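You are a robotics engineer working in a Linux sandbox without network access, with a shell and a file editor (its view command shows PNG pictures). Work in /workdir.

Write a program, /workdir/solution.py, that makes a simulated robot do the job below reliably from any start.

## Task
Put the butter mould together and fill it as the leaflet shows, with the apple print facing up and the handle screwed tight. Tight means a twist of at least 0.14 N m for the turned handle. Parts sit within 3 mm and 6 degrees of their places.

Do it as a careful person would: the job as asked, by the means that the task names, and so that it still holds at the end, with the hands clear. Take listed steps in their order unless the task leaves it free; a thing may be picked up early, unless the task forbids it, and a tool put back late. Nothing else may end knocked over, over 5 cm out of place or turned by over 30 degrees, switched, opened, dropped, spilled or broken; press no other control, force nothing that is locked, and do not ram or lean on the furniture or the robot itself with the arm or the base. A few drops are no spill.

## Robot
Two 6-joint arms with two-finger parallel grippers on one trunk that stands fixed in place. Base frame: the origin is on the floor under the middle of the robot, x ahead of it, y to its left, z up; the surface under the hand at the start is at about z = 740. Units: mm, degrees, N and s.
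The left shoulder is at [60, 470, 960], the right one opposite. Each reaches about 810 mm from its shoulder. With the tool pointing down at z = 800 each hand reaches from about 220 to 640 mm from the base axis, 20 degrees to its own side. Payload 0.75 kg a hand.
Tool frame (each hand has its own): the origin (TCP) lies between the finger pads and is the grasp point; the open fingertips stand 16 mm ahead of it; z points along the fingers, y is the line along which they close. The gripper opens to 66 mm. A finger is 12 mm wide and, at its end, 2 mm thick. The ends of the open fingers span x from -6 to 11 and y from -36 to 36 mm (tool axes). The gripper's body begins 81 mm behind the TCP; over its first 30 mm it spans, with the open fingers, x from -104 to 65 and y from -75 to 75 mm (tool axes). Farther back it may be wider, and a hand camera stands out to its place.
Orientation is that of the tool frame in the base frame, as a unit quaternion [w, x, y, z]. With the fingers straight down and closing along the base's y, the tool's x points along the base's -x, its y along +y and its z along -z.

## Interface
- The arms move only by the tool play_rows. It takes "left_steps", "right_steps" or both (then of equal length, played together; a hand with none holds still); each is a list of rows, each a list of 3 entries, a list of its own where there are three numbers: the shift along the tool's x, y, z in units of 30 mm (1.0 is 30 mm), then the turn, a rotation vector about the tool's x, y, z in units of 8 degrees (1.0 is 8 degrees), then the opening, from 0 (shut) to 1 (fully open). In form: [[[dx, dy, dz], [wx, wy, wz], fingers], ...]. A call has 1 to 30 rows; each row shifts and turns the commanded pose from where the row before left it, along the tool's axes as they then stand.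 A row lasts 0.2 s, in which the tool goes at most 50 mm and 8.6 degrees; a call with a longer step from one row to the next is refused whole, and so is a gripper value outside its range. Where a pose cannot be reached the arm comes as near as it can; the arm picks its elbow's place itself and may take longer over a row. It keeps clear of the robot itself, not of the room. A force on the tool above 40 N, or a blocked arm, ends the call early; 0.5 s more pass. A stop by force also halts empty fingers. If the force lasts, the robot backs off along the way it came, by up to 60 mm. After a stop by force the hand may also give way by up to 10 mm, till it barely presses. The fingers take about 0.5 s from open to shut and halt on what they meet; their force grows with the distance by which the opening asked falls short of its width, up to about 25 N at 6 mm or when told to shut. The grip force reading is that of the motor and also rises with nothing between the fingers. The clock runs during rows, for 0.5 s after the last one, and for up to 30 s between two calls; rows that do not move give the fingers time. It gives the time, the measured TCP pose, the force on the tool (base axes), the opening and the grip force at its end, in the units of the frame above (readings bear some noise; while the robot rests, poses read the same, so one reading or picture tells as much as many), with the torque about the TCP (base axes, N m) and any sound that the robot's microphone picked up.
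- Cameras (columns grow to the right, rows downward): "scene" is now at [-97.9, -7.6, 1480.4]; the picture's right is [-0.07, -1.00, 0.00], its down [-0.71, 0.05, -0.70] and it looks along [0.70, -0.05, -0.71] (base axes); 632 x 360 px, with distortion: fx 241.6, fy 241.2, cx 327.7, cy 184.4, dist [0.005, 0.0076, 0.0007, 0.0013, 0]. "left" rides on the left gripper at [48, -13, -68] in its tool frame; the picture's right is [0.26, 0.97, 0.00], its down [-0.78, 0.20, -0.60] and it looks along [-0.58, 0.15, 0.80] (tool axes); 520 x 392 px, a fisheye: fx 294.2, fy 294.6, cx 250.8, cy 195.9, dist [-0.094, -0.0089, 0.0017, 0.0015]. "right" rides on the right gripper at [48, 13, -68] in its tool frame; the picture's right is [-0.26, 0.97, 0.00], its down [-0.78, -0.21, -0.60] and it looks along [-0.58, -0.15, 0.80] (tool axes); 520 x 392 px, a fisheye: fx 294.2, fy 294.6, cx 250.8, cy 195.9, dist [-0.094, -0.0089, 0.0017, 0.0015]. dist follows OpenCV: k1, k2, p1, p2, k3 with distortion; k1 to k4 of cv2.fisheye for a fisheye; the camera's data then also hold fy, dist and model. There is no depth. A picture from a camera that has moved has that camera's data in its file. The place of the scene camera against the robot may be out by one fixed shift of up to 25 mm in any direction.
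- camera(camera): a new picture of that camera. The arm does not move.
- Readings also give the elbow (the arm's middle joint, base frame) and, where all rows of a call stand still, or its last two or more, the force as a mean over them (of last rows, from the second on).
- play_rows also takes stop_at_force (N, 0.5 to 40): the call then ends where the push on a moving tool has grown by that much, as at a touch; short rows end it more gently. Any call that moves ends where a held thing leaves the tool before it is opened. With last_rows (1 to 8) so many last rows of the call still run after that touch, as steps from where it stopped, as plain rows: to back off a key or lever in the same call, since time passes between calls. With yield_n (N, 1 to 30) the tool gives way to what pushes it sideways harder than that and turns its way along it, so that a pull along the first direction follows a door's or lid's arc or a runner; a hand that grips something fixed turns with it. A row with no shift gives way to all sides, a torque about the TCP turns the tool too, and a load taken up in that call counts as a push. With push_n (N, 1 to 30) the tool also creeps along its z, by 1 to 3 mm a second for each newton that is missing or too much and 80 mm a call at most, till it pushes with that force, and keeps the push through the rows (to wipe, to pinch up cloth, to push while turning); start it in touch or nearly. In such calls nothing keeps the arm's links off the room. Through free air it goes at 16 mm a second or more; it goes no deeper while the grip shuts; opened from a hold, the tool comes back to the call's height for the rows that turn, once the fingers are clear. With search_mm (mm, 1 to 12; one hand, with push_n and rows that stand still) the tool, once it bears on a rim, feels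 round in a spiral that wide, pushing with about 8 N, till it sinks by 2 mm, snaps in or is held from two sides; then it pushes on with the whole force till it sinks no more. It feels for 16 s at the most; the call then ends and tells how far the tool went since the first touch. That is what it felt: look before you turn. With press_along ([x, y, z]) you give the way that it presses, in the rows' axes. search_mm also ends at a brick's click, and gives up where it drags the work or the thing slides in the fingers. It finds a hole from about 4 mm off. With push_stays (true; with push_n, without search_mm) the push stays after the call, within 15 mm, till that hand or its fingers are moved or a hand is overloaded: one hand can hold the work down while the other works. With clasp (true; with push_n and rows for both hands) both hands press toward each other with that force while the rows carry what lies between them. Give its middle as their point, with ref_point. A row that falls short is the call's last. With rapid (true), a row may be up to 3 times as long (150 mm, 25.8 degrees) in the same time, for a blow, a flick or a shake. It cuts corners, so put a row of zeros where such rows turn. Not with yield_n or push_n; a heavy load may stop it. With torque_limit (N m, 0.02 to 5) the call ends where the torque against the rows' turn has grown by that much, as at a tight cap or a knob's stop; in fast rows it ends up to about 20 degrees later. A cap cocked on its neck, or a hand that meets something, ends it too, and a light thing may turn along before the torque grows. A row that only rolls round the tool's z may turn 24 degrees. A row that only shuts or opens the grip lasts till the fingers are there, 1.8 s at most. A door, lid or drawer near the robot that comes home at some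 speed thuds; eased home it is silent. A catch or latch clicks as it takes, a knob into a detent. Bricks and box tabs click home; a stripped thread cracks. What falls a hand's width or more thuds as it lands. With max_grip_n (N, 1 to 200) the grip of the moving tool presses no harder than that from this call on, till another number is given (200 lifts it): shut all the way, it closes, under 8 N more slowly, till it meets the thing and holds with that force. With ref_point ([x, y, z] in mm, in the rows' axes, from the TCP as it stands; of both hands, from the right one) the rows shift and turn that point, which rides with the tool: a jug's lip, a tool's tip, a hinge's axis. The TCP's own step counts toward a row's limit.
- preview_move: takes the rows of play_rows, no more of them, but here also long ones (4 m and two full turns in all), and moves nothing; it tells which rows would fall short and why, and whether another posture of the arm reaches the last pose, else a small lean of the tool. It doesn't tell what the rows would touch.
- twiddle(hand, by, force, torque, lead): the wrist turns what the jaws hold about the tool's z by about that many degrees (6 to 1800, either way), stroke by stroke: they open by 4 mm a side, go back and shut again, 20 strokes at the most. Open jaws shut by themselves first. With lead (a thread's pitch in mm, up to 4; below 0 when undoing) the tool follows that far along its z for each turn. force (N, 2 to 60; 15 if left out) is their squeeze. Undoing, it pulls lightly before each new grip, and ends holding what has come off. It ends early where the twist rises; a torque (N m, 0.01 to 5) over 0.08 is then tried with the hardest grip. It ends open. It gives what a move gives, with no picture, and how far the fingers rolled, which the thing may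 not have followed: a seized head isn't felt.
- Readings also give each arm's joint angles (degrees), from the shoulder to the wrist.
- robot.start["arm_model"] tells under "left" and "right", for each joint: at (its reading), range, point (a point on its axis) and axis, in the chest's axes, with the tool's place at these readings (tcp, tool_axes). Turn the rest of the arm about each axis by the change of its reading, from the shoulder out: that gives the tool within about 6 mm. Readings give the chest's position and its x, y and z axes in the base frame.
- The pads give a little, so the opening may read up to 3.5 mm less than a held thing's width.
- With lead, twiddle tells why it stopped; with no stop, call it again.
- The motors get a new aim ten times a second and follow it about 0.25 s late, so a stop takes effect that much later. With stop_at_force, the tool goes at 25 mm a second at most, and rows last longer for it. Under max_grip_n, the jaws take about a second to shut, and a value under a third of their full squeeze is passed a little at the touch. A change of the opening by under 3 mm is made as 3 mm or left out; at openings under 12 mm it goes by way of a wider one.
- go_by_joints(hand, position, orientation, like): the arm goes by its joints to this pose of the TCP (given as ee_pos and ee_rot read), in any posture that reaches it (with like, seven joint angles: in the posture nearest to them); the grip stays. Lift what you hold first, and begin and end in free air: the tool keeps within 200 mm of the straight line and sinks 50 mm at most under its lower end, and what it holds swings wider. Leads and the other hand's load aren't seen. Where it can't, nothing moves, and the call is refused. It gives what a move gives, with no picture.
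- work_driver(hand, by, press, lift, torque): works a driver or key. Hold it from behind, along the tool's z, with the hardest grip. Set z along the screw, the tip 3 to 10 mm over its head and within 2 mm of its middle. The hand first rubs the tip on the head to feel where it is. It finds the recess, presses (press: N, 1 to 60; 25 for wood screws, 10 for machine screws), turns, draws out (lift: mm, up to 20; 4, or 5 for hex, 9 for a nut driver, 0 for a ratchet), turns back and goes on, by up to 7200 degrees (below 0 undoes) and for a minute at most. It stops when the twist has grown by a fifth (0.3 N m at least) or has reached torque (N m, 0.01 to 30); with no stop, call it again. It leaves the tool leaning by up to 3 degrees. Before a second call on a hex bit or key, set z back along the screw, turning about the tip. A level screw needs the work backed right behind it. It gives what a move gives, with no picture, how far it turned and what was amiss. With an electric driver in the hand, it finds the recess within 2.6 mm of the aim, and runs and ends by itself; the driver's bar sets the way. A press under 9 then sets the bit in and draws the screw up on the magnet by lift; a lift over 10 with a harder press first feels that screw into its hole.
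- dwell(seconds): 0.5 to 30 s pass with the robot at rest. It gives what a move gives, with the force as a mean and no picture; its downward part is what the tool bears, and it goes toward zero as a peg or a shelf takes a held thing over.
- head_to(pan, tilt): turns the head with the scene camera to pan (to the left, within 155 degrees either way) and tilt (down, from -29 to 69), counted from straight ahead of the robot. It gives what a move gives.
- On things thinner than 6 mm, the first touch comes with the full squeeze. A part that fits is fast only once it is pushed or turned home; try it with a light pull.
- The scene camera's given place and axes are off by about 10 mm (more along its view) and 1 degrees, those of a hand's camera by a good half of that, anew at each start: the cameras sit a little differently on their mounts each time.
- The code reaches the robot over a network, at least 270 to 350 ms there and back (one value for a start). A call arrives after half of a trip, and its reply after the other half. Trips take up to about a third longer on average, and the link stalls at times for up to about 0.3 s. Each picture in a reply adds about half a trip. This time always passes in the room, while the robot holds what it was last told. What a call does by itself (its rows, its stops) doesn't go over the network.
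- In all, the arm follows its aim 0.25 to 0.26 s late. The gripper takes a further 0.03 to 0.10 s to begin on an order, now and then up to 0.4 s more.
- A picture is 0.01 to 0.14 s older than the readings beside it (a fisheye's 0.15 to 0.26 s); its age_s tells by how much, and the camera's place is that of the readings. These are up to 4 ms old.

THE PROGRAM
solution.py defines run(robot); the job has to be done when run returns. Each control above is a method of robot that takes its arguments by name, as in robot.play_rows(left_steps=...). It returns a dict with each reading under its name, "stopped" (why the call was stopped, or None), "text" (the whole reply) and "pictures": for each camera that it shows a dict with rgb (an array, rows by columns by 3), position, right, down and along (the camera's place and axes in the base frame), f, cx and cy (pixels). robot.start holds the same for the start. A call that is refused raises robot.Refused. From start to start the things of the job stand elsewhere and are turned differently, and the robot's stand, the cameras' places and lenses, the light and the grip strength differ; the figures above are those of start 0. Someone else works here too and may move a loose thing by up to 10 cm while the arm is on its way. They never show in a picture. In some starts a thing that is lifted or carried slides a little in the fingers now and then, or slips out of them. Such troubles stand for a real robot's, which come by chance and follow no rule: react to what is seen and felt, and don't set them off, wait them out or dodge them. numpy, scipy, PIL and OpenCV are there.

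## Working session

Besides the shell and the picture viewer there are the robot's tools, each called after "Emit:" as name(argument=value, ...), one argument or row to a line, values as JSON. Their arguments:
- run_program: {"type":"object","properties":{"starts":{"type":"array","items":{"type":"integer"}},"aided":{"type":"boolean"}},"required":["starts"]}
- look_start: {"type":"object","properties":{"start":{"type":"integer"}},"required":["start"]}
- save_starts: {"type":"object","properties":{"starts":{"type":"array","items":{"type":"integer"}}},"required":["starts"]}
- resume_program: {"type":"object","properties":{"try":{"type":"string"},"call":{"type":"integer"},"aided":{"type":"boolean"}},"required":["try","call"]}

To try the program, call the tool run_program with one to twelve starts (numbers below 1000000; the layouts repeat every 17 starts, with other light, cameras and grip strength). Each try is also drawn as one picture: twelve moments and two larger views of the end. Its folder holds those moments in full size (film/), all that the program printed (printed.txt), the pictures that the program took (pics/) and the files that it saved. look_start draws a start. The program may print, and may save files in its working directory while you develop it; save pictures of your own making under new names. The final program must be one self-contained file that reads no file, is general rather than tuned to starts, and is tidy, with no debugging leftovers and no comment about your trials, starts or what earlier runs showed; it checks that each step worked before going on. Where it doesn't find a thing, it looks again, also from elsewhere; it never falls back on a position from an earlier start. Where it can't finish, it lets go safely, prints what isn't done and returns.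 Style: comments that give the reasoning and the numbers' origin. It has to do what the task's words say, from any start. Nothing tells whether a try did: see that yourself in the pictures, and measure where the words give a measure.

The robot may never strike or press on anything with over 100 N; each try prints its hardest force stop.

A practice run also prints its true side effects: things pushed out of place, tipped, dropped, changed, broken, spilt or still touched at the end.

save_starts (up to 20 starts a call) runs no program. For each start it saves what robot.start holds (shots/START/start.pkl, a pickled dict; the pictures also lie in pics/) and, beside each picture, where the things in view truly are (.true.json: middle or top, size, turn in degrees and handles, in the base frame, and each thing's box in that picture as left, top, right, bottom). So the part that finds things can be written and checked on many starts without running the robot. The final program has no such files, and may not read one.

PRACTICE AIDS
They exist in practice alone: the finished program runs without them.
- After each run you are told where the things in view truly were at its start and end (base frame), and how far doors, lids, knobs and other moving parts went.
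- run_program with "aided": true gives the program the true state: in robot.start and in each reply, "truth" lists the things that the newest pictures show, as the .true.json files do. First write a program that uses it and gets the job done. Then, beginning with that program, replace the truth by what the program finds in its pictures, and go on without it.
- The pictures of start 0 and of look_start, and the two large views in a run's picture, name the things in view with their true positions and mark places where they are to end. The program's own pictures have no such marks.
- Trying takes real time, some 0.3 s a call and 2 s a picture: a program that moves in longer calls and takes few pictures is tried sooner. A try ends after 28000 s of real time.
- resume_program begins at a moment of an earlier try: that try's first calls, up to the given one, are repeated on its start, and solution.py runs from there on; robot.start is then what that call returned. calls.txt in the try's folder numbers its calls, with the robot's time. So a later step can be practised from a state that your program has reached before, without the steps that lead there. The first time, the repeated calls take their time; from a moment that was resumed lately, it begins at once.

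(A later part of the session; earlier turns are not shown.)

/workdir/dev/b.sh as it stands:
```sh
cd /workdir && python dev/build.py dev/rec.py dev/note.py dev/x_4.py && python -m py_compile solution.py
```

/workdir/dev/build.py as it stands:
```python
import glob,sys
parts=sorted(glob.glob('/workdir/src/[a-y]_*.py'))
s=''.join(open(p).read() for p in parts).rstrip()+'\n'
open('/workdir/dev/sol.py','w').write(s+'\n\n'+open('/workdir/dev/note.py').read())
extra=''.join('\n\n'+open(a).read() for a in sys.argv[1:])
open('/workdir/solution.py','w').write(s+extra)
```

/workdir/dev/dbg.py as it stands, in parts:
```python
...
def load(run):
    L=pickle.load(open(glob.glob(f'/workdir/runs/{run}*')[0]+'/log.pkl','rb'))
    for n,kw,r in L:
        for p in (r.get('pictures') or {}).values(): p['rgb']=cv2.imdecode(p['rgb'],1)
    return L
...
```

Emit:
run_program(
  starts=[225,227,175,239,147,93],
  aided=true,
)

```text
start 225: the program ran to its end; ended at 1136 s after 333 calls; force stops 0; side effects: none; picture: runs/073_start225/film.png
truly, at the start (base frame, mm): mould base middle [374.0, 115.0, 756.0], turned 38.0 degrees; apple print board middle [436.0, 331.0, 746.0], turned 19.0 degrees; grooved side middle [559.0, 313.0, 786.0], turned -107.0 degrees; end board middle [569.0, -162.0, 781.0], turned -9.0 degrees; mould clamp middle [604.0, -282.0, 759.0], turned -179.0 degrees; grooved side middle [612.0, 297.0, 786.0], turned 73.0 degrees; end board middle [620.0, -170.0, 781.0], turned -9.0 degrees; mould clamp middle [570.0, 24.0, 759.0], turned 131.0 degrees; butter block middle [249.0, -219.0, 762.0], turned 20.0 degrees; pressing board middle [439.0, 455.0, 755.0], turned 47.0 degrees; turned handle middle [734.0, -342.0, 757.0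], turned 97.0 degrees; butter slate middle [445.0, -170.0, 743.0], turned -90.0 degrees; long rack middle [586.0, 305.0, 750.0], turned -107.0 degrees; short rack middle [595.0, -166.0, 750.0], turned -99.0 degrees
truly, at the end (base frame, mm): mould base middle [324.0, 38.0, 756.0], turned 29.0 degrees; grooved side middle [307.0, 69.0, 792.0], turned -151.0 degrees; end board middle [374.0, 66.0, 797.0], turned 29.0 degrees; mould clamp middle [390.0, 74.0, 823.0], turned -151.0 degrees; grooved side middle [342.0, 7.0, 792.0], turned 29.0 degrees; end board middle [275.0, 10.0, 797.0], turned 29.0 degrees; mould clamp middle [261.0, 2.0, 823.0], turned -151.0 degrees; pressing board middle [325.0, 37.0, 835.0], turned 29.0 degrees; turned handle middle [734.0, -342.0, 757.0], turned 97.0 degrees; butter slate middle [445.0, -170.0, 743.0], turned -90.0 degrees; short rack middle [592.0, -166.0, 750.0], turned -99.0 degrees; long rack middle [581.0, 306.0, 750.0], turned -107.0 degrees; leaflet middle [770.0, -38.0, 873.0], turned -85.0 degrees
[62] TROUBLE the base is not where it was
Mishap: the base is not where it was. Looking again.
[70] LOST base
[200] AGAIN end [1.8 1.5 62.4 0.4 -0.4 0.2]
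[333] END

start 227: the program ran to its end; ended at 1443 s after 424 calls; force stops 0; side effects: none; picture: runs/073_start227/film.png
truly, at the start (base frame, mm): mould base middle [460.0, -33.0, 756.0], turned 32.0 degrees; apple print board middle [253.0, 92.0, 746.0], turned 127.0 degrees; grooved side middle [593.0, 198.0, 786.0], turned -95.0 degrees; end board middle [549.0, -265.0, 781.0], turned 7.0 degrees; mould clamp middle [657.0, -200.0, 759.0], turned -178.0 degrees; grooved side middle [648.0, 193.0, 786.0], turned 85.0 degrees; end board middle [600.0, -259.0, 781.0], turned 7.0 degrees; mould clamp middle [284.0, -337.0, 759.0], turned 25.0 degrees; butter block middle [363.0, -214.0, 767.0], turned 160.0 degrees; pressing board middle [297.0, 314.0, 755.0], turned 173.0 degrees; turned handle middle [606.0, -398.0, 757.0], turned 176.0 degrees; butter slate middle [437.0, -258.0, 743.0], turned -81.0 degrees; short rack middle [574.0, -262.0, 750.0], turned -83.0 degrees; long rack middle [620.0, 196.0, 750.0], turned -95.0 degrees
truly, at the end (base frame, mm): mould base middle [383.0, -39.0, 756.0], turned 135.0 degrees; grooved side middle [358.0, -65.0, 792.0], turned -45.0 degrees; end board middle [423.0, -81.0, 797.0], turned 134.0 degrees; mould clamp middle [435.0, -93.0, 823.0], turned 135.0 degrees; grooved side middle [409.0, -15.0, 792.0], turned 135.0 degrees; end board middle [343.0, 0.0, 797.0], turned -45.0 degrees; mould clamp middle [331.0, 12.0, 823.0], turned -45.0 degrees; butter block middle [384.0, -40.0, 798.0], turned 135.0 degrees; pressing board middle [385.0, -41.0, 835.0], turned -46.0 degrees; turned handle middle [606.0, -398.0, 757.0], turned 176.0 degrees; butter slate middle [437.0, -258.0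, 743.0], turned -81.0 degrees; short rack middle [570.0, -263.0, 750.0], turned -83.0 degrees; long rack middle [584.0, 212.0, 750.0], turned -72.0 degrees; leaflet middle [789.0, -46.0, 873.0], turned -88.0 degrees
[151] AGAIN side [-1.7 0.8 3.8 0.2 2.0 0.4]
[424] END

start 175: the program ran to its end; ended at 1309 s after 390 calls; force stops 0; side effects: none; picture: runs/073_start175/film.png
truly, at the start (base frame, mm): mould base middle [434.0, 87.0, 756.0], turned 129.0 degrees; apple print board middle [656.0, 431.0, 746.0], turned 88.0 degrees; grooved side middle [533.0, 359.0, 786.0], turned -95.0 degrees; end board middle [541.0, -102.0, 781.0], turned -7.0 degrees; mould clamp middle [725.0, -333.0, 759.0], turned -173.0 degrees; grooved side middle [589.0, 354.0, 786.0], turned 85.0 degrees; end board middle [592.0, -108.0, 781.0], turned -7.0 degrees; mould clamp middle [586.0, -230.0, 759.0], turned 153.0 degrees; butter block middle [440.0, -175.0, 769.0], turned -142.0 degrees; pressing board middle [305.0, 395.0, 755.0], turned -15.0 degrees; turned handle middle [457.0, -315.0, 757.0], turned 68.0 degrees; butter slate middle [452.0, -131.0, 743.0], turned -79.0 degrees; short rack middle [566.0, -105.0, 750.0], turned -97.0 degrees
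truly, at the end (base frame, mm): mould base middle [275.0, -43.0, 756.0], turned 89.0 degrees; grooved side middle [310.0, -43.0, 792.0], turned 89.0 degrees; end board middle [276.0, 14.0, 797.0], turned -90.0 degrees; mould clamp middle [276.0, 31.0, 823.0], turned 90.0 degrees; grooved side middle [239.0, -43.0, 792.0], turned -91.0 degrees; end board middle [275.0, -99.0, 797.0], turned -90.0 degrees; mould clamp middle [274.0, -117.0, 823.0], turned -90.0 degrees; pressing board middle [275.0, -43.0, 835.0], turned 89.0 degrees; turned handle middle [457.0, -315.0, 757.0], turned 68.0 degrees; butter slate middle [452.0, -131.0, 743.0], turned -79.0 degrees; short rack middle [563.0, -105.0, 750.0], turned -97.0 degrees
[390] END

start 239: the program ran to its end; ended at 1333 s after 386 calls; force stops 0; side effects: none; picture: runs/073_start239/film.png
truly, at the start (base frame, mm): mould base middle [437.0, 31.0, 756.0], turned 19.0 degrees; apple print board middle [381.0, 293.0, 746.0], turned 98.0 degrees; grooved side middle [500.0, 330.0, 786.0], turned -105.0 degrees; end board middle [594.0, -162.0, 781.0], turned 22.0 degrees; mould clamp middle [596.0, 86.0, 759.0], turned 178.0 degrees; grooved side middle [554.0, 315.0, 786.0], turned 75.0 degrees; end board middle [642.0, -142.0, 781.0], turned 22.0 degrees; mould clamp middle [246.0, -109.0, 759.0], turned 134.0 degrees; butter block middle [740.0, -382.0, 762.0], turned -139.0 degrees; pressing board middle [394.0, 482.0, 755.0], turned -42.0 degrees; turned handle middle [364.0, -219.0, 757.0], turned -16.0 degrees; long rack middle [527.0, 322.0, 750.0], turned -105.0 degrees; butter slate middle [445.0, -170.0, 743.0], turned -90.0 degrees
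truly, at the end (base frame, mm): mould base middle [342.0, 8.0, 756.0], turned -29.0 degrees; grooved side middle [325.0, -23.0, 792.0], turned -29.0 degrees; end board middle [293.0, 35.0, 797.0], turned -29.0 degrees; mould clamp middle [278.0, 44.0, 823.0], turned 151.0 degrees; grooved side middle [359.0, 39.0, 792.0], turned 151.0 degrees; end board middle [392.0, -20.0, 797.0], turned -29.0 degrees; mould clamp middle [408.0, -27.0, 823.0], turned -29.0 degrees; pressing board middle [342.0, 8.0, 835.0], turned 151.0 degrees; turned handle middle [364.0, -219.0, 757.0], turned -16.0 degrees; butter slate middle [445.0, -170.0, 743.0], turned -90.0 degrees; short rack middle [582.0, -172.0, 750.0], turned -92.0 degrees; long rack middle [525.0, 323.0, 750.0], turned -106.0 degrees
[244] AGAIN end [1.0 3.0 66.4 1.2 -0.1 -0.2]
[386] END

start 147: the program ran to its end; ended at 1374 s after 393 calls; force stops 0; side effects: none; picture: runs/073_start147/film.png
truly, at the start (base frame, mm): mould base middle [449.0, 53.0, 756.0], turned -178.0 degrees; apple print board middle [451.0, 317.0, 746.0], turned 7.0 degrees; grooved side middle [564.0, 354.0, 786.0], turned -105.0 degrees; end board middle [568.0, -199.0, 781.0], turned 3.0 degrees; mould clamp middle [664.0, -327.0, 759.0], turned 95.0 degrees; grooved side middle [618.0, 340.0, 786.0], turned 75.0 degrees; end board middle [619.0, -197.0, 781.0], turned 3.0 degrees; mould clamp middle [566.0, -398.0, 759.0], turned -49.0 degrees; butter block middle [318.0, -191.0, 762.0], turned -145.0 degrees; pressing board middle [461.0, 496.0, 755.0], turned 108.0 degrees; turned handle middle [449.0, -62.0, 757.0], turned 72.0 degrees; butter slate middle [445.0, -170.0, 743.0], turned -90.0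 degrees; short rack middle [593.0, -198.0, 750.0], turned -87.0 degrees
truly, at the end (base frame, mm): mould base middle [295.0, 37.0, 756.0], turned 104.0 degrees; grooved side middle [329.0, 46.0, 792.0], turned 104.0 degrees; end board middle [281.0, 92.0, 797.0], turned -76.0 degrees; mould clamp middle [314.0, -34.0, 823.0], turned 104.0 degrees; grooved side middle [261.0, 29.0, 792.0], turned -76.0 degrees; end board middle [309.0, -18.0, 797.0], turned -76.0 degrees; mould clamp middle [277.0, 109.0, 823.0], turned -76.0 degrees; pressing board middle [295.0, 36.0, 835.0], turned -76.0 degrees; turned handle middle [449.0, -62.0, 757.0], turned 72.0 degrees; butter slate middle [445.0, -170.0, 743.0], turned -90.0 degrees; short rack middle [593.0, -191.0, 750.0], turned -103.0 degrees
[133] AGAIN side [1.0 0.7 4.1 -0.1 -2.1 0.3]
[176] AGAIN side [-7.2 -1.1 5.7 -0.3 3.2 0.2]
[393] END

start 93: the program ran to its end; ended at 1469 s after 412 calls; force stops 0; side effects: none; picture: runs/073_start93/film.png
truly, at the start (base frame, mm): mould base middle [530.0, 20.0, 756.0], turned 6.0 degrees; apple print board middle [522.0, 208.0, 746.0], turned -15.0 degrees; grooved side middle [582.0, 352.0, 786.0], turned -86.0 degrees; end board middle [545.0, -143.0, 781.0], turned -26.0 degrees; mould clamp middle [655.0, -282.0, 759.0], turned 58.0 degrees; grooved side middle [638.0, 356.0, 786.0], turned 94.0 degrees; end board middle [592.0, -166.0, 781.0], turned -26.0 degrees; mould clamp middle [438.0, -339.0, 759.0], turned 124.0 degrees; butter block middle [308.0, 39.0, 762.0], turned 122.0 degrees; pressing board middle [272.0, 292.0, 755.0], turned -131.0 degrees; turned handle middle [475.0, -415.0, 757.0], turned 61.0 degrees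; butter slate middle [445.0, -170.0, 743.0], turned -90.0 degrees; short rack middle [568.0, -154.0, 750.0], turned -116.0 degrees
truly, at the end (base frame, mm): mould base middle [274.0, -38.0, 756.0], turned -89.0 degrees; grooved side middle [239.0, -38.0, 792.0], turned -89.0 degrees; end board middle [275.0, -95.0, 797.0], turned -89.0 degrees; mould clamp middle [275.0, -111.0, 823.0], turned 91.0 degrees; grooved side middle [309.0, -38.0, 792.0], turned 91.0 degrees; end board middle [273.0, 19.0, 797.0], turned -89.0 degrees; mould clamp middle [274.0, 35.0, 823.0], turned 91.0 degrees; butter block middle [275.0, -37.0, 798.0], turned 92.0 degrees; pressing board middle [274.0, -39.0, 835.0], turned 91.0 degrees; turned handle middle [475.0, -415.0, 757.0], turned 61.0 degrees; butter slate middle [445.0, -170.0, 743.0], turned -90.0 degrees; short rack middle [569.0, -155.0, 750.0], turned -116.0 degrees
[174] AGAIN side [-3.2 -0.9 5.2 0.0 3.1 0.1]
[412] END
```

```bash
cd /workdir; cp tmp/solution_068.py solution.py; python dev/bt.py 073 | grep -v "wait\|hover"
```

```text
/workdir/runs/073_start147
   [354] end [0.1 0.6 29.9 -0.1 -0.1 0.2]                                 true [-0.4  0.3] [295.0, 37.0, 828.0] 104.0 0 walls [ 0.4 -0.3] [295.0, 37.0] 104.0
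   [358] centred [0.8 0.6 -1.4 -0.0 -0.2 0.1] 3                           true [-1.3  0.5] [295.0, 36.0, 826.0] 104.0 3 walls [ 0.3 -0.2] [295.0, 37.0] 104.0
   [361] centred [-0.1 -0.7 1.3 -0.1 0.1 0.1] 3                           true [-1.   1.5] [294.0, 36.0, 829.0] 104.0 3 walls [ 0.3 -0.2] [295.0, 37.0] 104.0
   [364] seated butter 0.89 [0.2 -0.4 -0.8 -0.1 -0.1 -0.4] [0, 0]         true [-0.   1.2] [294.0, 37.0, 798.0] 104.0 0 walls [ 0.3 -0.2] [295.0, 37.0] 104.0
/workdir/runs/073_start175
   [353] end [-0.2 0.3 31.0 -0.0 -0.0 -0.1]                               true [-0.2 -0. ] [275.0, -43.0, 828.0] -91.0 0 walls [0.2 0. ] [275.0, -43.0] 89.0
   [357] centred [-0.3 -0.5 -0.1 -0.1 0.0 -0.0] 3                         true [ 0.9 -1. ] [276.0, -42.0, 828.0] -91.0 3 walls [0.2 0. ] [275.0, -43.0] 89.0
   [360] seated butter 0.68 [0.6 -0.5 -1.0 -0.1 1.1 -0.3] [0, 0]          true [-0.1 -1. ] [276.0, -43.0, 798.0] -91.0 0 walls [0.2 0. ] [275.0, -43.0] 89.0
/workdir/runs/073_start225
   [302] end [-0.3 -0.1 31.8 -0.1 0.3 0.1]                                true [ 0.1 -0.1] [325.0, 38.0, 830.0] -150.0 0 walls [ 0.7 -0.4] [324.0, 38.0] 29.0
   [305] centred [-0.4 -0.0 1.5 -0.1 0.1 -0.2] -3                         true [0.6 0.8] [325.0, 39.0, 830.0] -151.0 3 walls [ 0.7 -0.4] [324.0, 38.0] 29.0
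   [308] seated butter 0.96 [0.9 -0.4 -2.4 0.6 0.1 -0.1] [0, 0]           true [ 0.1 -0.1] [325.0, 38.0, 798.0] -151.0 0 walls [ 0.7 -0.4] [324.0, 38.0] 29.0
/workdir/runs/073_start227
   [382] end [-0.4 -0.1 28.7 -0.1 0.0 0.2]                                true [-0.6 -0.4] [384.0, -40.0, 826.0] 135.0 0 walls [-0.8  0.4] [383.0, -39.0] 135.0
   [386] centred [-0.7 -0.3 -1.4 -0.0 0.1 0.1] -3                         true [-0.6 -0.1] [384.0, -40.0, 828.0] 135.0 3 walls [-0.8  0.1] [383.0, -39.0] 135.0
   [389] seated butter 0.99 [-1.0 0.0 -1.5 -0.8 0.9 0.1] [0, 0]           true [-0.6 -0.8] [384.0, -40.0, 798.0] 135.0 0 walls [-0.8  0.8] [383.0, -39.0] 135.0
/workdir/runs/073_start239
   [351] end [-0.1 -1.6 29.2 0.0 -0.3 -0.4]                               true [-0.8 -1.2] [341.0, 7.0, 827.0] 151.0 0 walls [ 0.5 -0.1] [342.0, 8.0] -29.0
   [354] centred [-0.1 -0.0 -1.8 0.1 -0.0 -0.2] 3                         true [-0.4 -0.2] [342.0, 8.0, 825.0] 151.0 3 walls [0.4 0.2] [342.0, 8.0] -29.0
   [357] seated butter 0.98 [0.3 -0.2 -0.7 0.3 0.3 -0.8] [0, 0]           true [-0.4 -0.2] [342.0, 8.0, 798.0] 151.0 0 walls [0.4 0.2] [342.0, 8.0] -29.0
/workdir/runs/073_start93
   [378] end [-0.1 0.1 31.6 0.0 0.1 0.1]                                  true [-0.  -0.7] [274.0, -38.0, 829.0] 91.0 0 walls [0.  0.7] [274.0, -38.0] -89.0
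   [382] centred [0.4 0.5 -4.3 -0.0 -0.4 0.1] -3                          true [-0.  -0.7] [274.0, -38.0, 826.0] 91.0 4 walls [0.  0.7] [274.0, -38.0] -89.0
   [385] seated butter 0.71 [1.0 0.4 -0.0 -0.1 -0.2 0.3] [0, 0]           true [-1.  1.] [275.0, -37.0, 798.0] 92.0 0 walls [0. 0.] [274.0, -38.0] -89.0
```

```bash
cd /workdir; sh dev/b.sh; cd dev; python final.py; cd ..; md5sum solution.py; cp solution.py tmp/solution_074.py; rm -rf tmp/src_bak15; cp -r src tmp/src_bak15; grep -n "note(\|truth\|pickle\|open(\|checkpoint\|#D" solution.py | head; grep -n -A18 "def poise" solution.py; python -m pyflakes solution.py 2>&1 | head; head -40 solution.py
```

```text
unused def run
2477 lines; longest 120 over 130: 0
4c3e40875514dd8177c86729a212e543  solution.py
2108:    def poise(self, arm, seat, height):
2109-        """Readies the butter for its fall. The walls leave it 3 mm of play each way, so they do not centre it.
2110-        Landing flat, it can skid that far; tipped by 3 degrees, it comes down on one end and stays."""
2111-        def goal(angle):
2112-            # Midway between the walls' middle and the base's; half of the 26 mm that are inside swing each way.
2113-            middle = shift(*(self.base.pose() - seat())[:2, 3] / 2) @ seat()
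2114-            return middle @ shift(z=height + 13) @ turn(y=angle) @ shift(z=-13)
2115-
2116-        butter = arm.held
2117-        tip = max((3, -3), key=lambda angle: over_table(goal(angle) @ inv(butter.local)))
2118-        for _ in range(4):
2119-            arm.settle(goal(tip) @ inv(butter.local), 0.9, 3)
2120-            self.check_mould(arm)
2121-            miss = unstep(inv(goal(tip)) @ butter.pose())
2122-            if norm(miss[:2]) < 0.9 or abs(miss[4]) > 6:  # if a wall has swung it, going on would wedge it
2123-                break
2124-
2125-    def fit(self, arm, number):
2126-        """Puts the held part into the seat of that number."""
python3.13: No module named pyflakes
"""Puts the butter mould together in the leaflet's order, fills it and screws its handle tight.

The parts are known as solid shapes and are found by fitting their edges to the cameras' pictures. The arms
read some degrees off, so each part is steered to its seat by pictures that show it and the mould together.
What to do next is decided from what is on the table now: a part that was moved, or that slipped, is looked
for again, and one that is hard to reach is first brought nearer.
"""

import collections
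import contextlib
import functools
import itertools
import re

import cv2
import numpy as np
from numpy.linalg import inv, norm
from scipy.spatial.transform import Rotation

TABLE = 740.0  # height of the work top; all lengths are in mm, all angles in degrees


class Trouble(Exception):
    """A step could not be done as planned."""


# ------------------------------------------------------------------ geometry

def pose(R=None, p=None):
    T = np.eye(4)
    if R is not None:
        T[:3, :3] = R
    if p is not None:
        T[:3, 3] = p
    return T


def turn(x=0.0, y=0.0, z=0.0):
    """The pose turned by the rotation vector (x, y, z)."""
    return pose(cv2.Rodrigues(np.radians([x, y, z], dtype=float))[0])
```

Emit:
run_program(
  starts=[240,244,246,255,254,266,268,260,273,242,264],
)

```text
start 240: the program ran to its end; ended at 1753 s after 527 calls; force stops 0; side effects: none; picture: runs/074_start240/film.png
truly, at the start (base frame, mm): mould base middle [552.0, 33.0, 756.0], turned -169.0 degrees; apple print board middle [331.0, 20.0, 746.0], turned 58.0 degrees; grooved side middle [542.0, 339.0, 786.0], turned -66.0 degrees; end board middle [548.0, -178.0, 781.0], turned 3.0 degrees; mould clamp middle [662.0, -231.0, 759.0], turned 15.0 degrees; grooved side middle [592.0, 363.0, 786.0], turned 114.0 degrees; end board middle [600.0, -176.0, 781.0], turned 3.0 degrees; mould clamp middle [639.0, -389.0, 759.0], turned 39.0 degrees; butter block middle [362.0, -192.0, 766.0], turned 37.0 degrees; pressing board middle [402.0, 300.0, 755.0], turned 23.0 degrees; turned handle middle [537.0, -388.0, 757.0], turned -117.0 degrees; butter slate middle [446.0, -161.0, 743.0], turned -75.0 degrees; long rack middle [567.0, 351.0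, 750.0], turned -66.0 degrees; short rack middle [574.0, -177.0, 750.0], turned -87.0 degrees; leaflet middle [803.0, 93.0, 873.0], turned -95.0 degrees
truly, at the end (base frame, mm): mould base middle [331.0, -11.0, 756.0], turned 180.0 degrees; grooved side middle [331.0, -46.0, 792.0], turned -1.0 degrees; end board middle [274.0, -10.0, 797.0], turned 179.0 degrees; mould clamp middle [405.0, -11.0, 824.0], turned 179.0 degrees; grooved side middle [332.0, 25.0, 792.0], turned 179.0 degrees; end board middle [388.0, -12.0, 797.0], turned -1.0 degrees; mould clamp middle [258.0, -9.0, 824.0], turned 179.0 degrees; pressing board middle [331.0, -10.0, 835.0], turned 177.0 degrees; turned handle middle [331.0, -10.0, 857.0], turned -177.0 degrees
The mould is put together and filled, and its handle is tight.

start 244: the program ran to its end; ended at 1729 s after 517 calls; force stops 0; side effects: none; picture: runs/074_start244/film.png
truly, at the start (base frame, mm): mould base middle [460.0, -33.0, 756.0], turned 32.0 degrees; apple print board middle [253.0, 92.0, 746.0], turned 127.0 degrees; grooved side middle [593.0, 198.0, 786.0], turned -95.0 degrees; end board middle [549.0, -265.0, 781.0], turned 7.0 degrees; mould clamp middle [657.0, -200.0, 759.0], turned -178.0 degrees; grooved side middle [648.0, 193.0, 786.0], turned 85.0 degrees; end board middle [600.0, -259.0, 781.0], turned 7.0 degrees; mould clamp middle [284.0, -337.0, 759.0], turned 25.0 degrees; butter block middle [363.0, -214.0, 767.0], turned 160.0 degrees; pressing board middle [297.0, 314.0, 755.0], turned 173.0 degrees; turned handle middle [606.0, -398.0, 757.0], turned 176.0 degrees; butter slate middle [437.0, -258.0, 743.0], turned -81.0 degrees; long rack middle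 [620.0, 196.0, 750.0], turned -95.0 degrees; short rack middle [574.0, -262.0, 750.0], turned -83.0 degrees
truly, at the end (base frame, mm): mould base middle [335.0, -63.0, 756.0], turned -15.0 degrees; grooved side middle [345.0, -28.0, 792.0], turned 164.0 degrees; end board middle [390.0, -78.0, 797.0], turned -16.0 degrees; mould clamp middle [264.0, -42.0, 824.0], turned 164.0 degrees; grooved side middle [325.0, -97.0, 792.0], turned -16.0 degrees; end board middle [281.0, -48.0, 797.0], turned 164.0 degrees; mould clamp middle [406.0, -82.0, 824.0], turned 164.0 degrees; pressing board middle [336.0, -62.0, 835.0], turned -18.0 degrees; turned handle middle [336.0, -62.0, 857.0], turned 0.0 degrees
The mould is put together and filled, and its handle is tight.

start 246: the program ran to its end; ended at 1710 s after 506 calls; force stops 0; side effects: none; picture: runs/074_start246/film.png
truly, at the start (base frame, mm): mould base middle [530.0, 20.0, 756.0], turned 6.0 degrees; apple print board middle [522.0, 208.0, 746.0], turned -15.0 degrees; grooved side middle [582.0, 352.0, 786.0], turned -86.0 degrees; end board middle [545.0, -143.0, 781.0], turned -26.0 degrees; mould clamp middle [655.0, -282.0, 759.0], turned 58.0 degrees; grooved side middle [638.0, 356.0, 786.0], turned 94.0 degrees; end board middle [592.0, -166.0, 781.0], turned -26.0 degrees; mould clamp middle [438.0, -339.0, 759.0], turned 124.0 degrees; butter block middle [308.0, 39.0, 762.0], turned 122.0 degrees; pressing board middle [272.0, 292.0, 755.0], turned -131.0 degrees; turned handle middle [474.0, -415.0, 757.0], turned 61.0 degrees; butter slate middle [445.0, -170.0, 743.0], turned -90.0 degrees; short rack middle [568.0, -155.0, 750.0], turned -116.0 degrees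; long rack middle [610.0, 354.0, 750.0], turned -86.0 degrees
truly, at the end (base frame, mm): mould base middle [322.0, -18.0, 756.0], turned 120.0 degrees; grooved side middle [291.0, -37.0, 792.0], turned -60.0 degrees; end board middle [350.0, -68.0, 797.0], turned 120.0 degrees; mould clamp middle [285.0, 46.0, 824.0], turned 120.0 degrees; grooved side middle [353.0, -1.0, 792.0], turned 120.0 degrees; end board middle [294.0, 31.0, 797.0], turned -60.0 degrees; mould clamp middle [359.0, -83.0, 824.0], turned 120.0 degrees; butter block middle [321.0, -18.0, 798.0], turned 122.0 degrees; pressing board middle [322.0, -19.0, 835.0], turned -62.0 degrees; turned handle middle [322.0, -19.0, 857.0], turned 120.0 degrees
The mould is put together and filled, and its handle is tight.

start 255: the program ran to its end; ended at 2163 s after 618 calls; force stops 0; side effects: none; picture: runs/074_start255/film.png
truly, at the start (base frame, mm): mould base middle [554.0, -38.0, 756.0], turned 99.0 degrees; apple print board middle [392.0, 120.0, 746.0], turned 152.0 degrees; grooved side middle [603.0, 261.0, 786.0], turned -103.0 degrees; end board middle [534.0, -257.0, 781.0], turned -22.0 degrees; mould clamp middle [594.0, -395.0, 759.0], turned -104.0 degrees; grooved side middle [658.0, 248.0, 786.0], turned 77.0 degrees; end board middle [583.0, -277.0, 781.0], turned -22.0 degrees; mould clamp middle [573.0, -486.0, 759.0], turned 89.0 degrees; butter block middle [359.0, -119.0, 762.0], turned 77.0 degrees; pressing board middle [485.0, 362.0, 755.0], turned -132.0 degrees; turned handle middle [660.0, -269.0, 757.0], turned -129.0 degrees; butter slate middle [445.0, -270.0, 743.0], turned -90.0 degrees; short rack middle [559.0, -267.0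, 750.0], turned -112.0 degrees; long rack middle [631.0, 254.0, 750.0], turned -103.0 degrees
truly, at the end (base frame, mm): mould base middle [329.0, -13.0, 756.0], turned 134.0 degrees; grooved side middle [303.0, -37.0, 792.0], turned -47.0 degrees; end board middle [368.0, -54.0, 797.0], turned -47.0 degrees; mould clamp middle [380.0, -66.0, 824.0], turned -47.0 degrees; grooved side middle [355.0, 12.0, 792.0], turned 133.0 degrees; end board middle [290.0, 29.0, 797.0], turned -47.0 degrees; mould clamp middle [278.0, 42.0, 824.0], turned 133.0 degrees; pressing board middle [329.0, -11.0, 835.0], turned 131.0 degrees; turned handle middle [329.0, -11.0, 857.0], turned -55.0 degrees
Mishap: the base is not where it was. Looking again.
Mishap: the base is not where it was. Looking again.
The mould is put together and filled, and its handle is tight.

start 254: the program ran to its end; ended at 1793 s after 528 calls; force stops 0; side effects: none; picture: runs/074_start254/film.png
truly, at the start (base frame, mm): mould base middle [360.0, 108.0, 756.0], turned -65.0 degrees; apple print board middle [593.0, 12.0, 746.0], turned 72.0 degrees; grooved side middle [594.0, 250.0, 786.0], turned -86.0 degrees; end board middle [563.0, -192.0, 781.0], turned 3.0 degrees; mould clamp middle [664.0, -153.0, 759.0], turned 176.0 degrees; grooved side middle [650.0, 254.0, 786.0], turned 94.0 degrees; end board middle [614.0, -189.0, 781.0], turned 3.0 degrees; mould clamp middle [638.0, -308.0, 759.0], turned -122.0 degrees; butter block middle [376.0, -377.0, 762.0], turned -62.0 degrees; pressing board middle [491.0, 482.0, 755.0], turned -158.0 degrees; turned handle middle [485.0, -333.0, 757.0], turned 123.0 degrees; butter slate middle [445.0, -170.0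, 743.0], turned -90.0 degrees; short rack middle [589.0, -190.0, 750.0], turned -87.0 degrees
truly, at the end (base frame, mm): mould base middle [294.0, -41.0, 756.0], turned -90.0 degrees; grooved side middle [258.0, -42.0, 792.0], turned -90.0 degrees; end board middle [295.0, 16.0, 797.0], turned -90.0 degrees; mould clamp middle [294.0, -115.0, 824.0], turned -90.0 degrees; grooved side middle [330.0, -41.0, 792.0], turned 90.0 degrees; end board middle [295.0, -99.0, 797.0], turned -90.0 degrees; mould clamp middle [294.0, 33.0, 824.0], turned -90.0 degrees; pressing board middle [294.0, -42.0, 835.0], turned 88.0 degrees; turned handle middle [294.0, -42.0, 857.0], turned -91.0 degrees
The mould is put together and filled, and its handle is tight.

start 266: the program ran to its end; ended at 1728 s after 500 calls; force stops 0; side effects: none; picture: runs/074_start266/film.png
truly, at the start (base frame, mm): mould base middle [449.0, 53.0, 756.0], turned -178.0 degrees; apple print board middle [451.0, 317.0, 746.0], turned 7.0 degrees; grooved side middle [564.0, 354.0, 786.0], turned -105.0 degrees; end board middle [567.0, -200.0, 781.0], turned 3.0 degrees; mould clamp middle [663.0, -327.0, 759.0], turned 95.0 degrees; grooved side middle [618.0, 340.0, 786.0], turned 75.0 degrees; end board middle [619.0, -197.0, 781.0], turned 3.0 degrees; mould clamp middle [566.0, -398.0, 759.0], turned -49.0 degrees; butter block middle [318.0, -191.0, 762.0], turned -145.0 degrees; pressing board middle [461.0, 495.0, 755.0], turned 108.0 degrees; turned handle middle [449.0, -62.0, 757.0], turned 72.0 degrees; butter slate middle [445.0, -170.0, 743.0], turned -90.0 degrees; long rack middle [591.0, 347.0, 750.0], turned -105.0 degrees; short rack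 middle [593.0, -198.0, 750.0], turned -87.0 degrees
truly, at the end (base frame, mm): mould base middle [293.0, -44.0, 756.0], turned 90.0 degrees; grooved side middle [329.0, -44.0, 792.0], turned 90.0 degrees; end board middle [293.0, -101.0, 797.0], turned -91.0 degrees; mould clamp middle [292.0, -117.0, 824.0], turned 89.0 degrees; grooved side middle [257.0, -43.0, 792.0], turned -90.0 degrees; end board middle [294.0, 13.0, 797.0], turned -91.0 degrees; mould clamp middle [293.0, 31.0, 824.0], turned -91.0 degrees; butter block middle [292.0, -43.0, 798.0], turned 90.0 degrees; pressing board middle [293.0, -43.0, 835.0], turned -93.0 degrees; turned handle middle [293.0, -43.0, 857.0], turned -88.0 degrees
The mould is put together and filled, and its handle is tight.

start 268: the program ran to its end; ended at 1941 s after 568 calls; force stops 0; side effects: none; picture: runs/074_start268/film.png
truly, at the start (base frame, mm): mould base middle [568.0, 59.0, 756.0], turned -6.0 degrees; apple print board middle [356.0, 81.0, 746.0], turned -175.0 degrees; grooved side middle [507.0, 331.0, 786.0], turned -94.0 degrees; end board middle [556.0, -173.0, 781.0], turned 24.0 degrees; mould clamp middle [419.0, -312.0, 759.0], turned 78.0 degrees; grooved side middle [562.0, 327.0, 786.0], turned 86.0 degrees; end board middle [604.0, -152.0, 781.0], turned 24.0 degrees; mould clamp middle [600.0, -285.0, 759.0], turned 19.0 degrees; butter block middle [281.0, -69.0, 762.0], turned -110.0 degrees; pressing board middle [402.0, 342.0, 755.0], turned 74.0 degrees; turned handle middle [520.0, -305.0, 757.0], turned -138.0 degrees; butter slate middle [445.0, -170.0, 743.0], turned -90.0 degrees; long rack middle [535.0, 329.0, 750.0], turned -94.0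 degrees; short rack middle [580.0, -163.0, 750.0], turned -66.0 degrees
truly, at the end (base frame, mm): mould base middle [321.0, -2.0, 756.0], turned 121.0 degrees; grooved side middle [352.0, 16.0, 792.0], turned 121.0 degrees; end board middle [351.0, -51.0, 797.0], turned 120.0 degrees; mould clamp middle [283.0, 61.0, 824.0], turned -59.0 degrees; grooved side middle [290.0, -20.0, 792.0], turned -59.0 degrees; end board middle [292.0, 47.0, 797.0], turned -59.0 degrees; mould clamp middle [359.0, -65.0, 824.0], turned 121.0 degrees; pressing board middle [321.0, -2.0, 835.0], turned 119.0 degrees; turned handle middle [321.0, -2.0, 857.0], turned 114.0 degrees
Mishap: stopped in row 10 (right hand): the held thing left the tool; the commanded pose is now the measured one. Looking again.
The mould is put together and filled, and its handle is tight.

start 260: the program ran to its end; ended at 1812 s after 521 calls; force stops 0; side effects: none; picture: runs/074_start260/film.png
truly, at the start (base frame, mm): mould base middle [434.0, 87.0, 756.0], turned 129.0 degrees; apple print board middle [656.0, 431.0, 746.0], turned 88.0 degrees; grooved side middle [533.0, 359.0, 786.0], turned -95.0 degrees; end board middle [541.0, -102.0, 781.0], turned -7.0 degrees; mould clamp middle [725.0, -333.0, 759.0], turned -173.0 degrees; grooved side middle [589.0, 354.0, 786.0], turned 85.0 degrees; end board middle [592.0, -108.0, 781.0], turned -7.0 degrees; mould clamp middle [586.0, -230.0, 759.0], turned 153.0 degrees; butter block middle [440.0, -175.0, 769.0], turned -142.0 degrees; pressing board middle [305.0, 395.0, 755.0], turned -15.0 degrees; turned handle middle [457.0, -315.0, 757.0], turned 68.0 degrees; butter slate middle [452.0, -131.0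, 743.0], turned -79.0 degrees; short rack middle [566.0, -105.0, 750.0], turned -97.0 degrees
truly, at the end (base frame, mm): mould base middle [301.0, -33.0, 756.0], turned 106.0 degrees; grooved side middle [336.0, -23.0, 792.0], turned 106.0 degrees; end board middle [317.0, -88.0, 797.0], turned 105.0 degrees; mould clamp middle [281.0, 39.0, 824.0], turned -74.0 degrees; grooved side middle [267.0, -43.0, 792.0], turned -74.0 degrees; end board middle [286.0, 22.0, 797.0], turned -75.0 degrees; mould clamp middle [322.0, -104.0, 824.0], turned 106.0 degrees; pressing board middle [301.0, -32.0, 835.0], turned -76.0 degrees; turned handle middle [301.0, -32.0, 857.0], turned 109.0 degrees
The mould is put together and filled, and its handle is tight.

start 273: the program ran to its end; ended at 1786 s after 530 calls; force stops 0; side effects: none; picture: runs/074_start273/film.png
truly, at the start (base frame, mm): mould base middle [437.0, 31.0, 756.0], turned 19.0 degrees; apple print board middle [381.0, 293.0, 746.0], turned 98.0 degrees; grooved side middle [500.0, 330.0, 786.0], turned -105.0 degrees; end board middle [594.0, -162.0, 781.0], turned 22.0 degrees; mould clamp middle [596.0, 86.0, 759.0], turned 178.0 degrees; grooved side middle [554.0, 315.0, 786.0], turned 75.0 degrees; end board middle [642.0, -142.0, 781.0], turned 22.0 degrees; mould clamp middle [246.0, -109.0, 759.0], turned 134.0 degrees; butter block middle [740.0, -382.0, 762.0], turned -139.0 degrees; pressing board middle [394.0, 482.0, 755.0], turned -42.0 degrees; turned handle middle [364.0, -219.0, 757.0], turned -16.0 degrees
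truly, at the end (base frame, mm): mould base middle [339.0, 26.0, 756.0], turned -14.0 degrees; grooved side middle [331.0, -9.0, 792.0], turned -14.0 degrees; end board middle [284.0, 39.0, 797.0], turned -14.0 degrees; mould clamp middle [411.0, 8.0, 824.0], turned 166.0 degrees; grooved side middle [348.0, 61.0, 792.0], turned 166.0 degrees; end board middle [395.0, 13.0, 797.0], turned -14.0 degrees; mould clamp middle [267.0, 43.0, 824.0], turned -14.0 degrees; pressing board middle [340.0, 25.0, 835.0], turned -16.0 degrees; turned handle middle [340.0, 25.0, 857.0], turned -175.0 degrees
The mould is put together and filled, and its handle is tight.

start 242: the program ran to its end; ended at 1673 s after 488 calls; force stops 0; side effects: none; picture: runs/074_start242/film.png
truly, at the start (base frame, mm): mould base middle [374.0, 115.0, 756.0], turned 38.0 degrees; apple print board middle [436.0, 331.0, 746.0], turned 19.0 degrees; grooved side middle [559.0, 313.0, 786.0], turned -107.0 degrees; end board middle [569.0, -162.0, 781.0], turned -9.0 degrees; mould clamp middle [604.0, -282.0, 759.0], turned -179.0 degrees; grooved side middle [612.0, 297.0, 786.0], turned 73.0 degrees; end board middle [620.0, -170.0, 781.0], turned -9.0 degrees; mould clamp middle [570.0, 24.0, 759.0], turned 131.0 degrees; butter block middle [249.0, -219.0, 762.0], turned 20.0 degrees; pressing board middle [439.0, 455.0, 755.0], turned 47.0 degrees; turned handle middle [734.0, -342.0, 757.0], turned 97.0 degrees; butter slate middle [445.0, -170.0, 743.0], turned -90.0 degrees; short rack middle [595.0, -166.0, 750.0], turned -99.0 degrees; long rack middle [586.0, 305.0, 750.0], turned -107.0 degrees
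truly, at the end (base frame, mm): mould base middle [329.0, 2.0, 756.0], turned 165.0 degrees; grooved side middle [320.0, -33.0, 792.0], turned -15.0 degrees; end board middle [275.0, 17.0, 797.0], turned -15.0 degrees; mould clamp middle [258.0, 21.0, 824.0], turned 165.0 degrees; grooved side middle [339.0, 36.0, 792.0], turned 165.0 degrees; end board middle [385.0, -12.0, 797.0], turned -15.0 degrees; mould clamp middle [401.0, -18.0, 824.0], turned 165.0 degrees; pressing board middle [330.0, 1.0, 835.0], turned 163.0 degrees; turned handle middle [330.0, 1.0, 857.0], turned 153.0 degrees
The mould is put together and filled, and its handle is tight.

start 264: the program ran to its end; ended at 1914 s after 556 calls; force stops 0; side effects: none; picture: runs/074_start264/film.png
truly, at the start (base frame, mm): mould base middle [552.0, 60.0, 756.0], turned -87.0 degrees; apple print board middle [287.0, 219.0, 746.0], turned -94.0 degrees; grooved side middle [502.0, 346.0, 786.0], turned -123.0 degrees; end board middle [610.0, -139.0, 781.0], turned -11.0 degrees; mould clamp middle [395.0, -377.0, 759.0], turned -128.0 degrees; grooved side middle [549.0, 315.0, 786.0], turned 57.0 degrees; end board middle [661.0, -148.0, 781.0], turned -11.0 degrees; mould clamp middle [742.0, -282.0, 759.0], turned -42.0 degrees; butter block middle [409.0, 129.0, 762.0], turned -58.0 degrees; pressing board middle [287.0, 436.0, 755.0], turned 30.0 degrees; turned handle middle [548.0, -133.0, 757.0], turned -123.0 degrees; butter slate middle [445.0, -170.0, 743.0], turned -90.0 degrees; long rack middle [525.0, 330.0, 750.0], turned -123.0 degrees; short rack middle [635.0, -144.0, 750.0], turned -101.0 degrees
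truly, at the end (base frame, mm): mould base middle [327.0, -6.0, 756.0], turned -60.0 degrees; grooved side middle [295.0, -24.0, 792.0], turned -60.0 degrees; end board middle [355.0, -55.0, 797.0], turned -60.0 degrees; mould clamp middle [363.0, -70.0, 824.0], turned -60.0 degrees; grooved side middle [357.0, 12.0, 792.0], turned 120.0 degrees; end board middle [298.0, 43.0, 797.0], turned -60.0 degrees; mould clamp middle [289.0, 58.0, 824.0], turned -60.0 degrees; pressing board middle [326.0, -6.0, 835.0], turned -62.0 degrees; turned handle middle [326.0, -6.0, 857.0], turned -73.0 degrees
The mould is put together and filled, and its handle is tight.
```

```bash
cd /workdir; md5sum solution.py runs/074_start264/solution.py; cat > /tmp/m4.py <<'E'
import numpy as np,cv2,glob
D={240:[('base',331,-11,180),('side',331,-46,-1),('end',274,-10,179),('clamp',405,-11,179),('side',332,25,179),('end',388,-12,-1),('clamp',258,-9,179),('press',331,-10,177)],
244:[('base',335,-63,-15),('side',345,-28,164),('end',390,-78,-16),('clamp',264,-42,164),('side',325,-97,-16),('end',281,-48,164),('clamp',406,-82,164),('press',336,-62,-18)],
246:[('base',322,-18,120),('side',291,-37,-60),('end',350,-68,120),('clamp',285,46,120),('side',353,-1,120),('end',294,31,-60),('clamp',359,-83,120),('butter',321,-18,122),('press',322,-19,-62)],
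255:[('base',329,-13,134),('side',303,-37,-47),('end',368,-54,-47),('clamp',380,-66,-47),('side',355,12,133),('end',290,29,-47),('clamp',278,42,133),('press',329,-11,131)],
254:[('base',294,-41,-90),('side',258,-42,-90),('end',295,16,-90),('clamp',294,-115,-90),('side',330,-41,90),('end',295,-99,-90),('clamp',294,33,-90),('press',294,-42,88)],
266:[('base',293,-44,90),('side',329,-44,90),('end',293,-101,-91),('clamp',292,-117,89),('side',257,-43,-90),('end',294,13,-91),('clamp',293,31,-91),('butter',292,-43,90),('press',293,-43,-93)],
268:[('base',321,-2,121),('side',352,16,121),('end',351,-51,120),('clamp',283,61,-59),('side',290,-20,-59),('end',292,47,-59),('clamp',359,-65,121),('press',321,-2,119)],
260:[('base',301,-33,106),('side',336,-23,106),('end',317,-88,105),('clamp',281,39,-74),('side',267,-43,-74),('end',286,22,-75),('clamp',322,-104,106),('press',301,-32,-76)],
273:[('base',339,26,-14),('side',331,-9,-14),('end',284,39,-14),('clamp',411,8,166),('side',348,61,166),('end',395,13,-14),('clamp',267,43,-14),('press',340,25,-16)],
242:[('base',329,2,165),('side',320,-33,-15),('end',275,17,-15),('clamp',258,21,165),('side',339,36,165),('end',385,-12,-15),('clamp',401,-18,165),('press',330,1,163)],
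264:[('base',327,-6,-60),('side',295,-24,-60),('end',355,-55,-60),('clamp',363,-70,-60),('side',357,12,120),('end',298,43,-60),('clamp',289,58,-60),('press',326,-6,-62)]}
N={'side':(0,35.8),'end':(56.9,0),'clamp':(74.35,0)}
for s,L in D.items():
    _,bx,by,a=L[0];c,n=np.cos(np.radians(a)),np.sin(np.radians(a));w=[]
    for k,x,y,t in L[1:]:
        u=np.abs([c*(x-bx)+n*(y-by),-n*(x-bx)+c*(y-by)]);w.append((round(float(np.linalg.norm(u-N.get(k,(0,0)))),1),k,abs((t-a+90)%180-90)))
    print(s,max(w)[:2],max(v[2] for v in w))
import json
cols=[]
for s in D:
    fs=sorted(f for f in glob.glob(f'runs/074_start{s}/pics/*.png') if 'scene' not in f)
    def yellow(f):
        h=cv2.cvtColor(cv2.imread(f),cv2.COLOR_BGR2HSV)[:330,100:420];return ((h[...,0]>17)&(h[...,0]<36)&(h[...,1]>110)&(h[...,2]>60)).mean()
    y=np.array([yellow(f) for f in fs]);k=np.nonzero(y>0.75*y.max())[0][-1]+1
    P=np.array([json.load(open(f[:-3]+'json'))['position'] for f in fs]);near=np.linalg.norm(P[:,:2]-D[s][0][1:3],axis=1)<125
    ends=[i for i in range(3,k-12) if near[i-3:i+1].all() and not near[i+1]]
    j=ends[-5]
    ims=[cv2.resize(cv2.imread(f),(300,226)) for f in (fs[j],fs[k],fs[-3])]
    cv2.putText(ims[0],str(s),(5,22),0,0.7,(0,255,255),2);cols.append(np.hstack(ims))
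cols.append(np.zeros_like(cols[0]))
cv2.imwrite('/tmp/m.png',np.hstack([np.vstack(cols[:6]),np.vstack(cols[6:])]))
E
python /tmp/m4.py
```

```text
4c3e40875514dd8177c86729a212e543  solution.py
4c3e40875514dd8177c86729a212e543  runs/074_start264/solution.py
240 (2.4, 'clamp') 3
244 (1.9, 'clamp') 3
246 (1.1, 'side') 2
255 (2.0, 'press') 3
254 (1.5, 'end') 2
266 (1.7, 'clamp') 3
268 (0.8, 'clamp') 2
260 (1.0, 'press') 2
273 (1.4, 'press') 2
242 (1.4, 'press') 2
264 (1.2, 'clamp') 2
```

View /tmp/m.png

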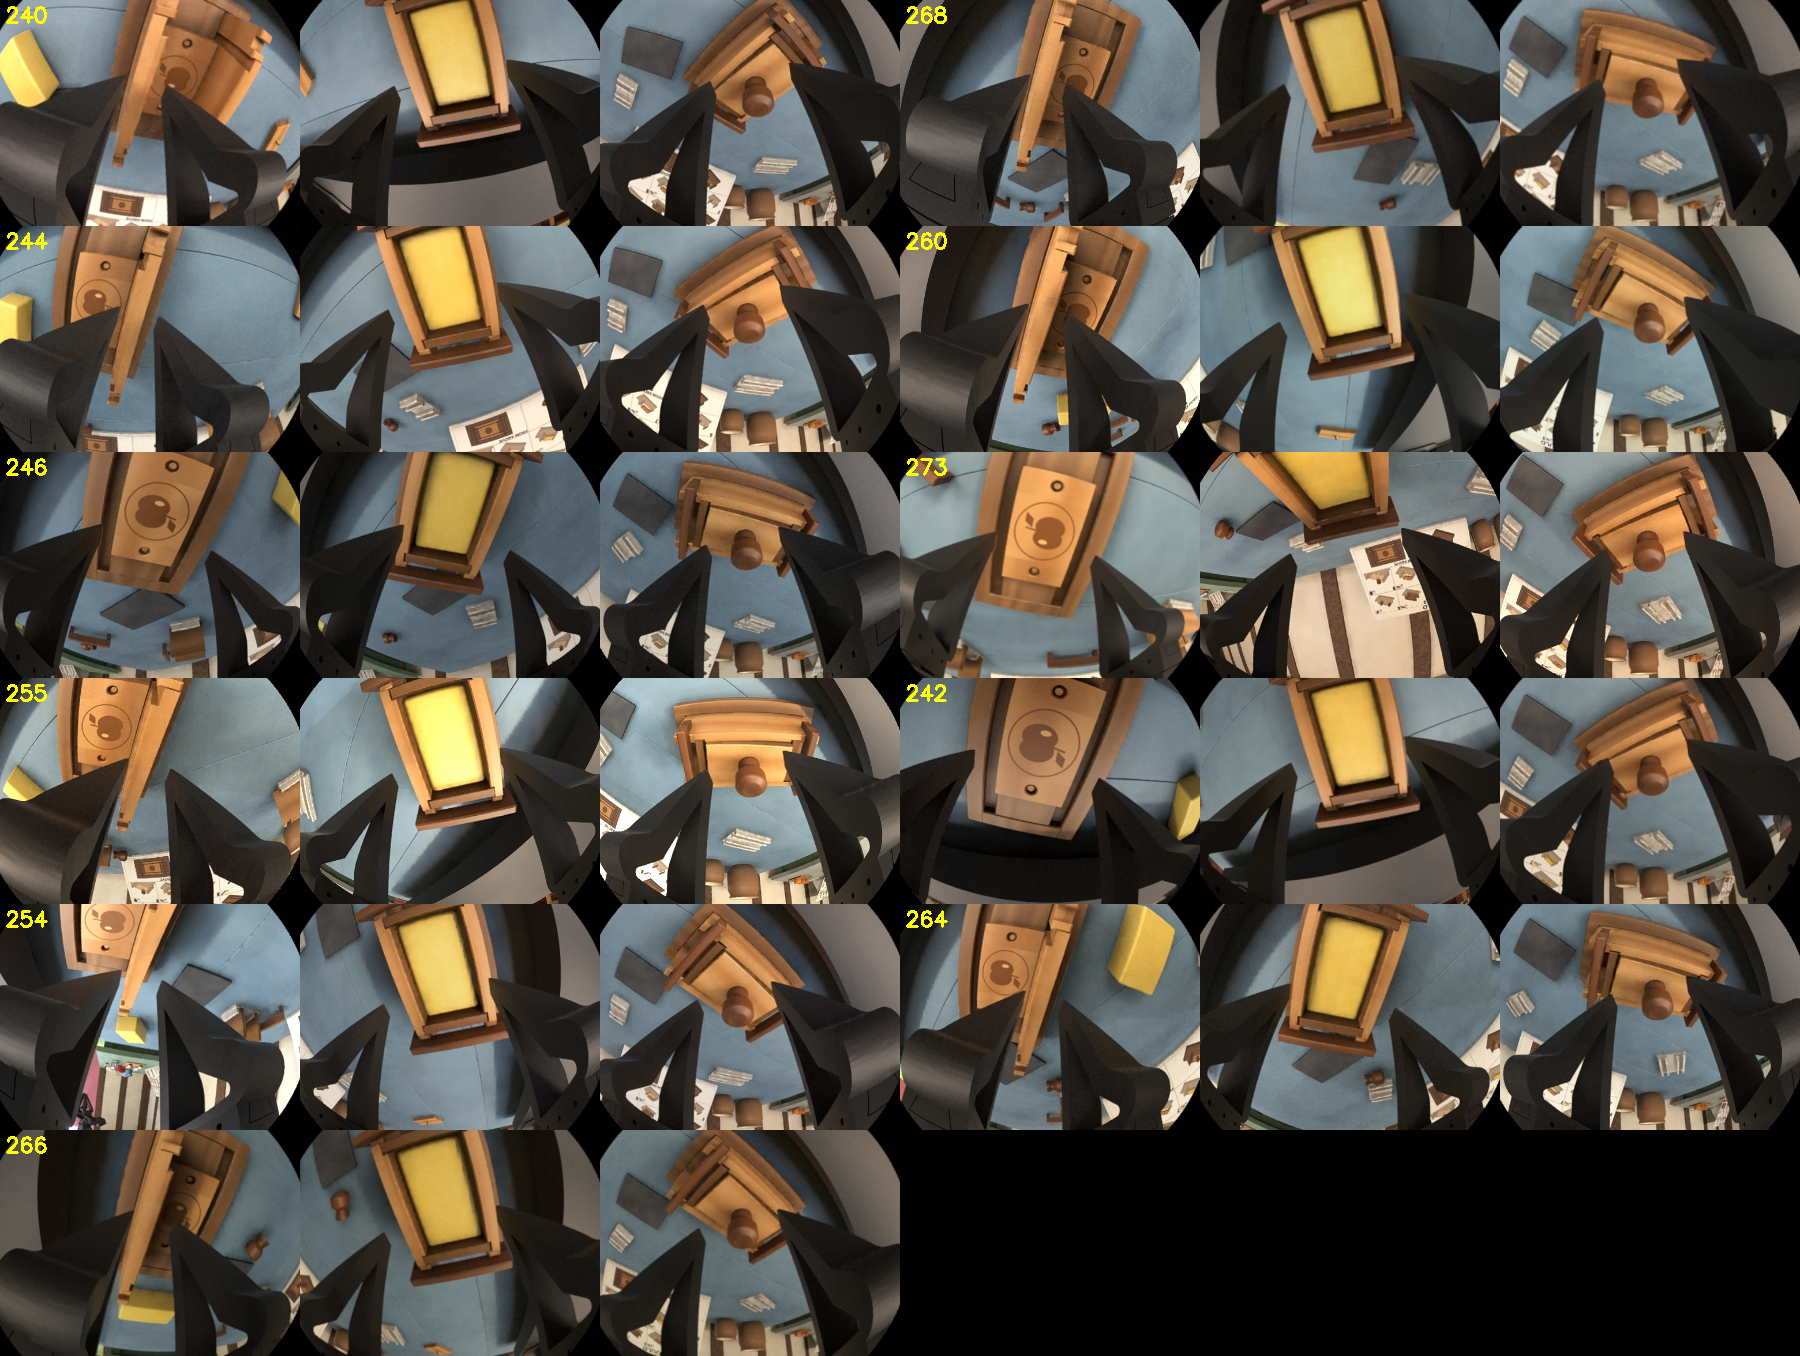

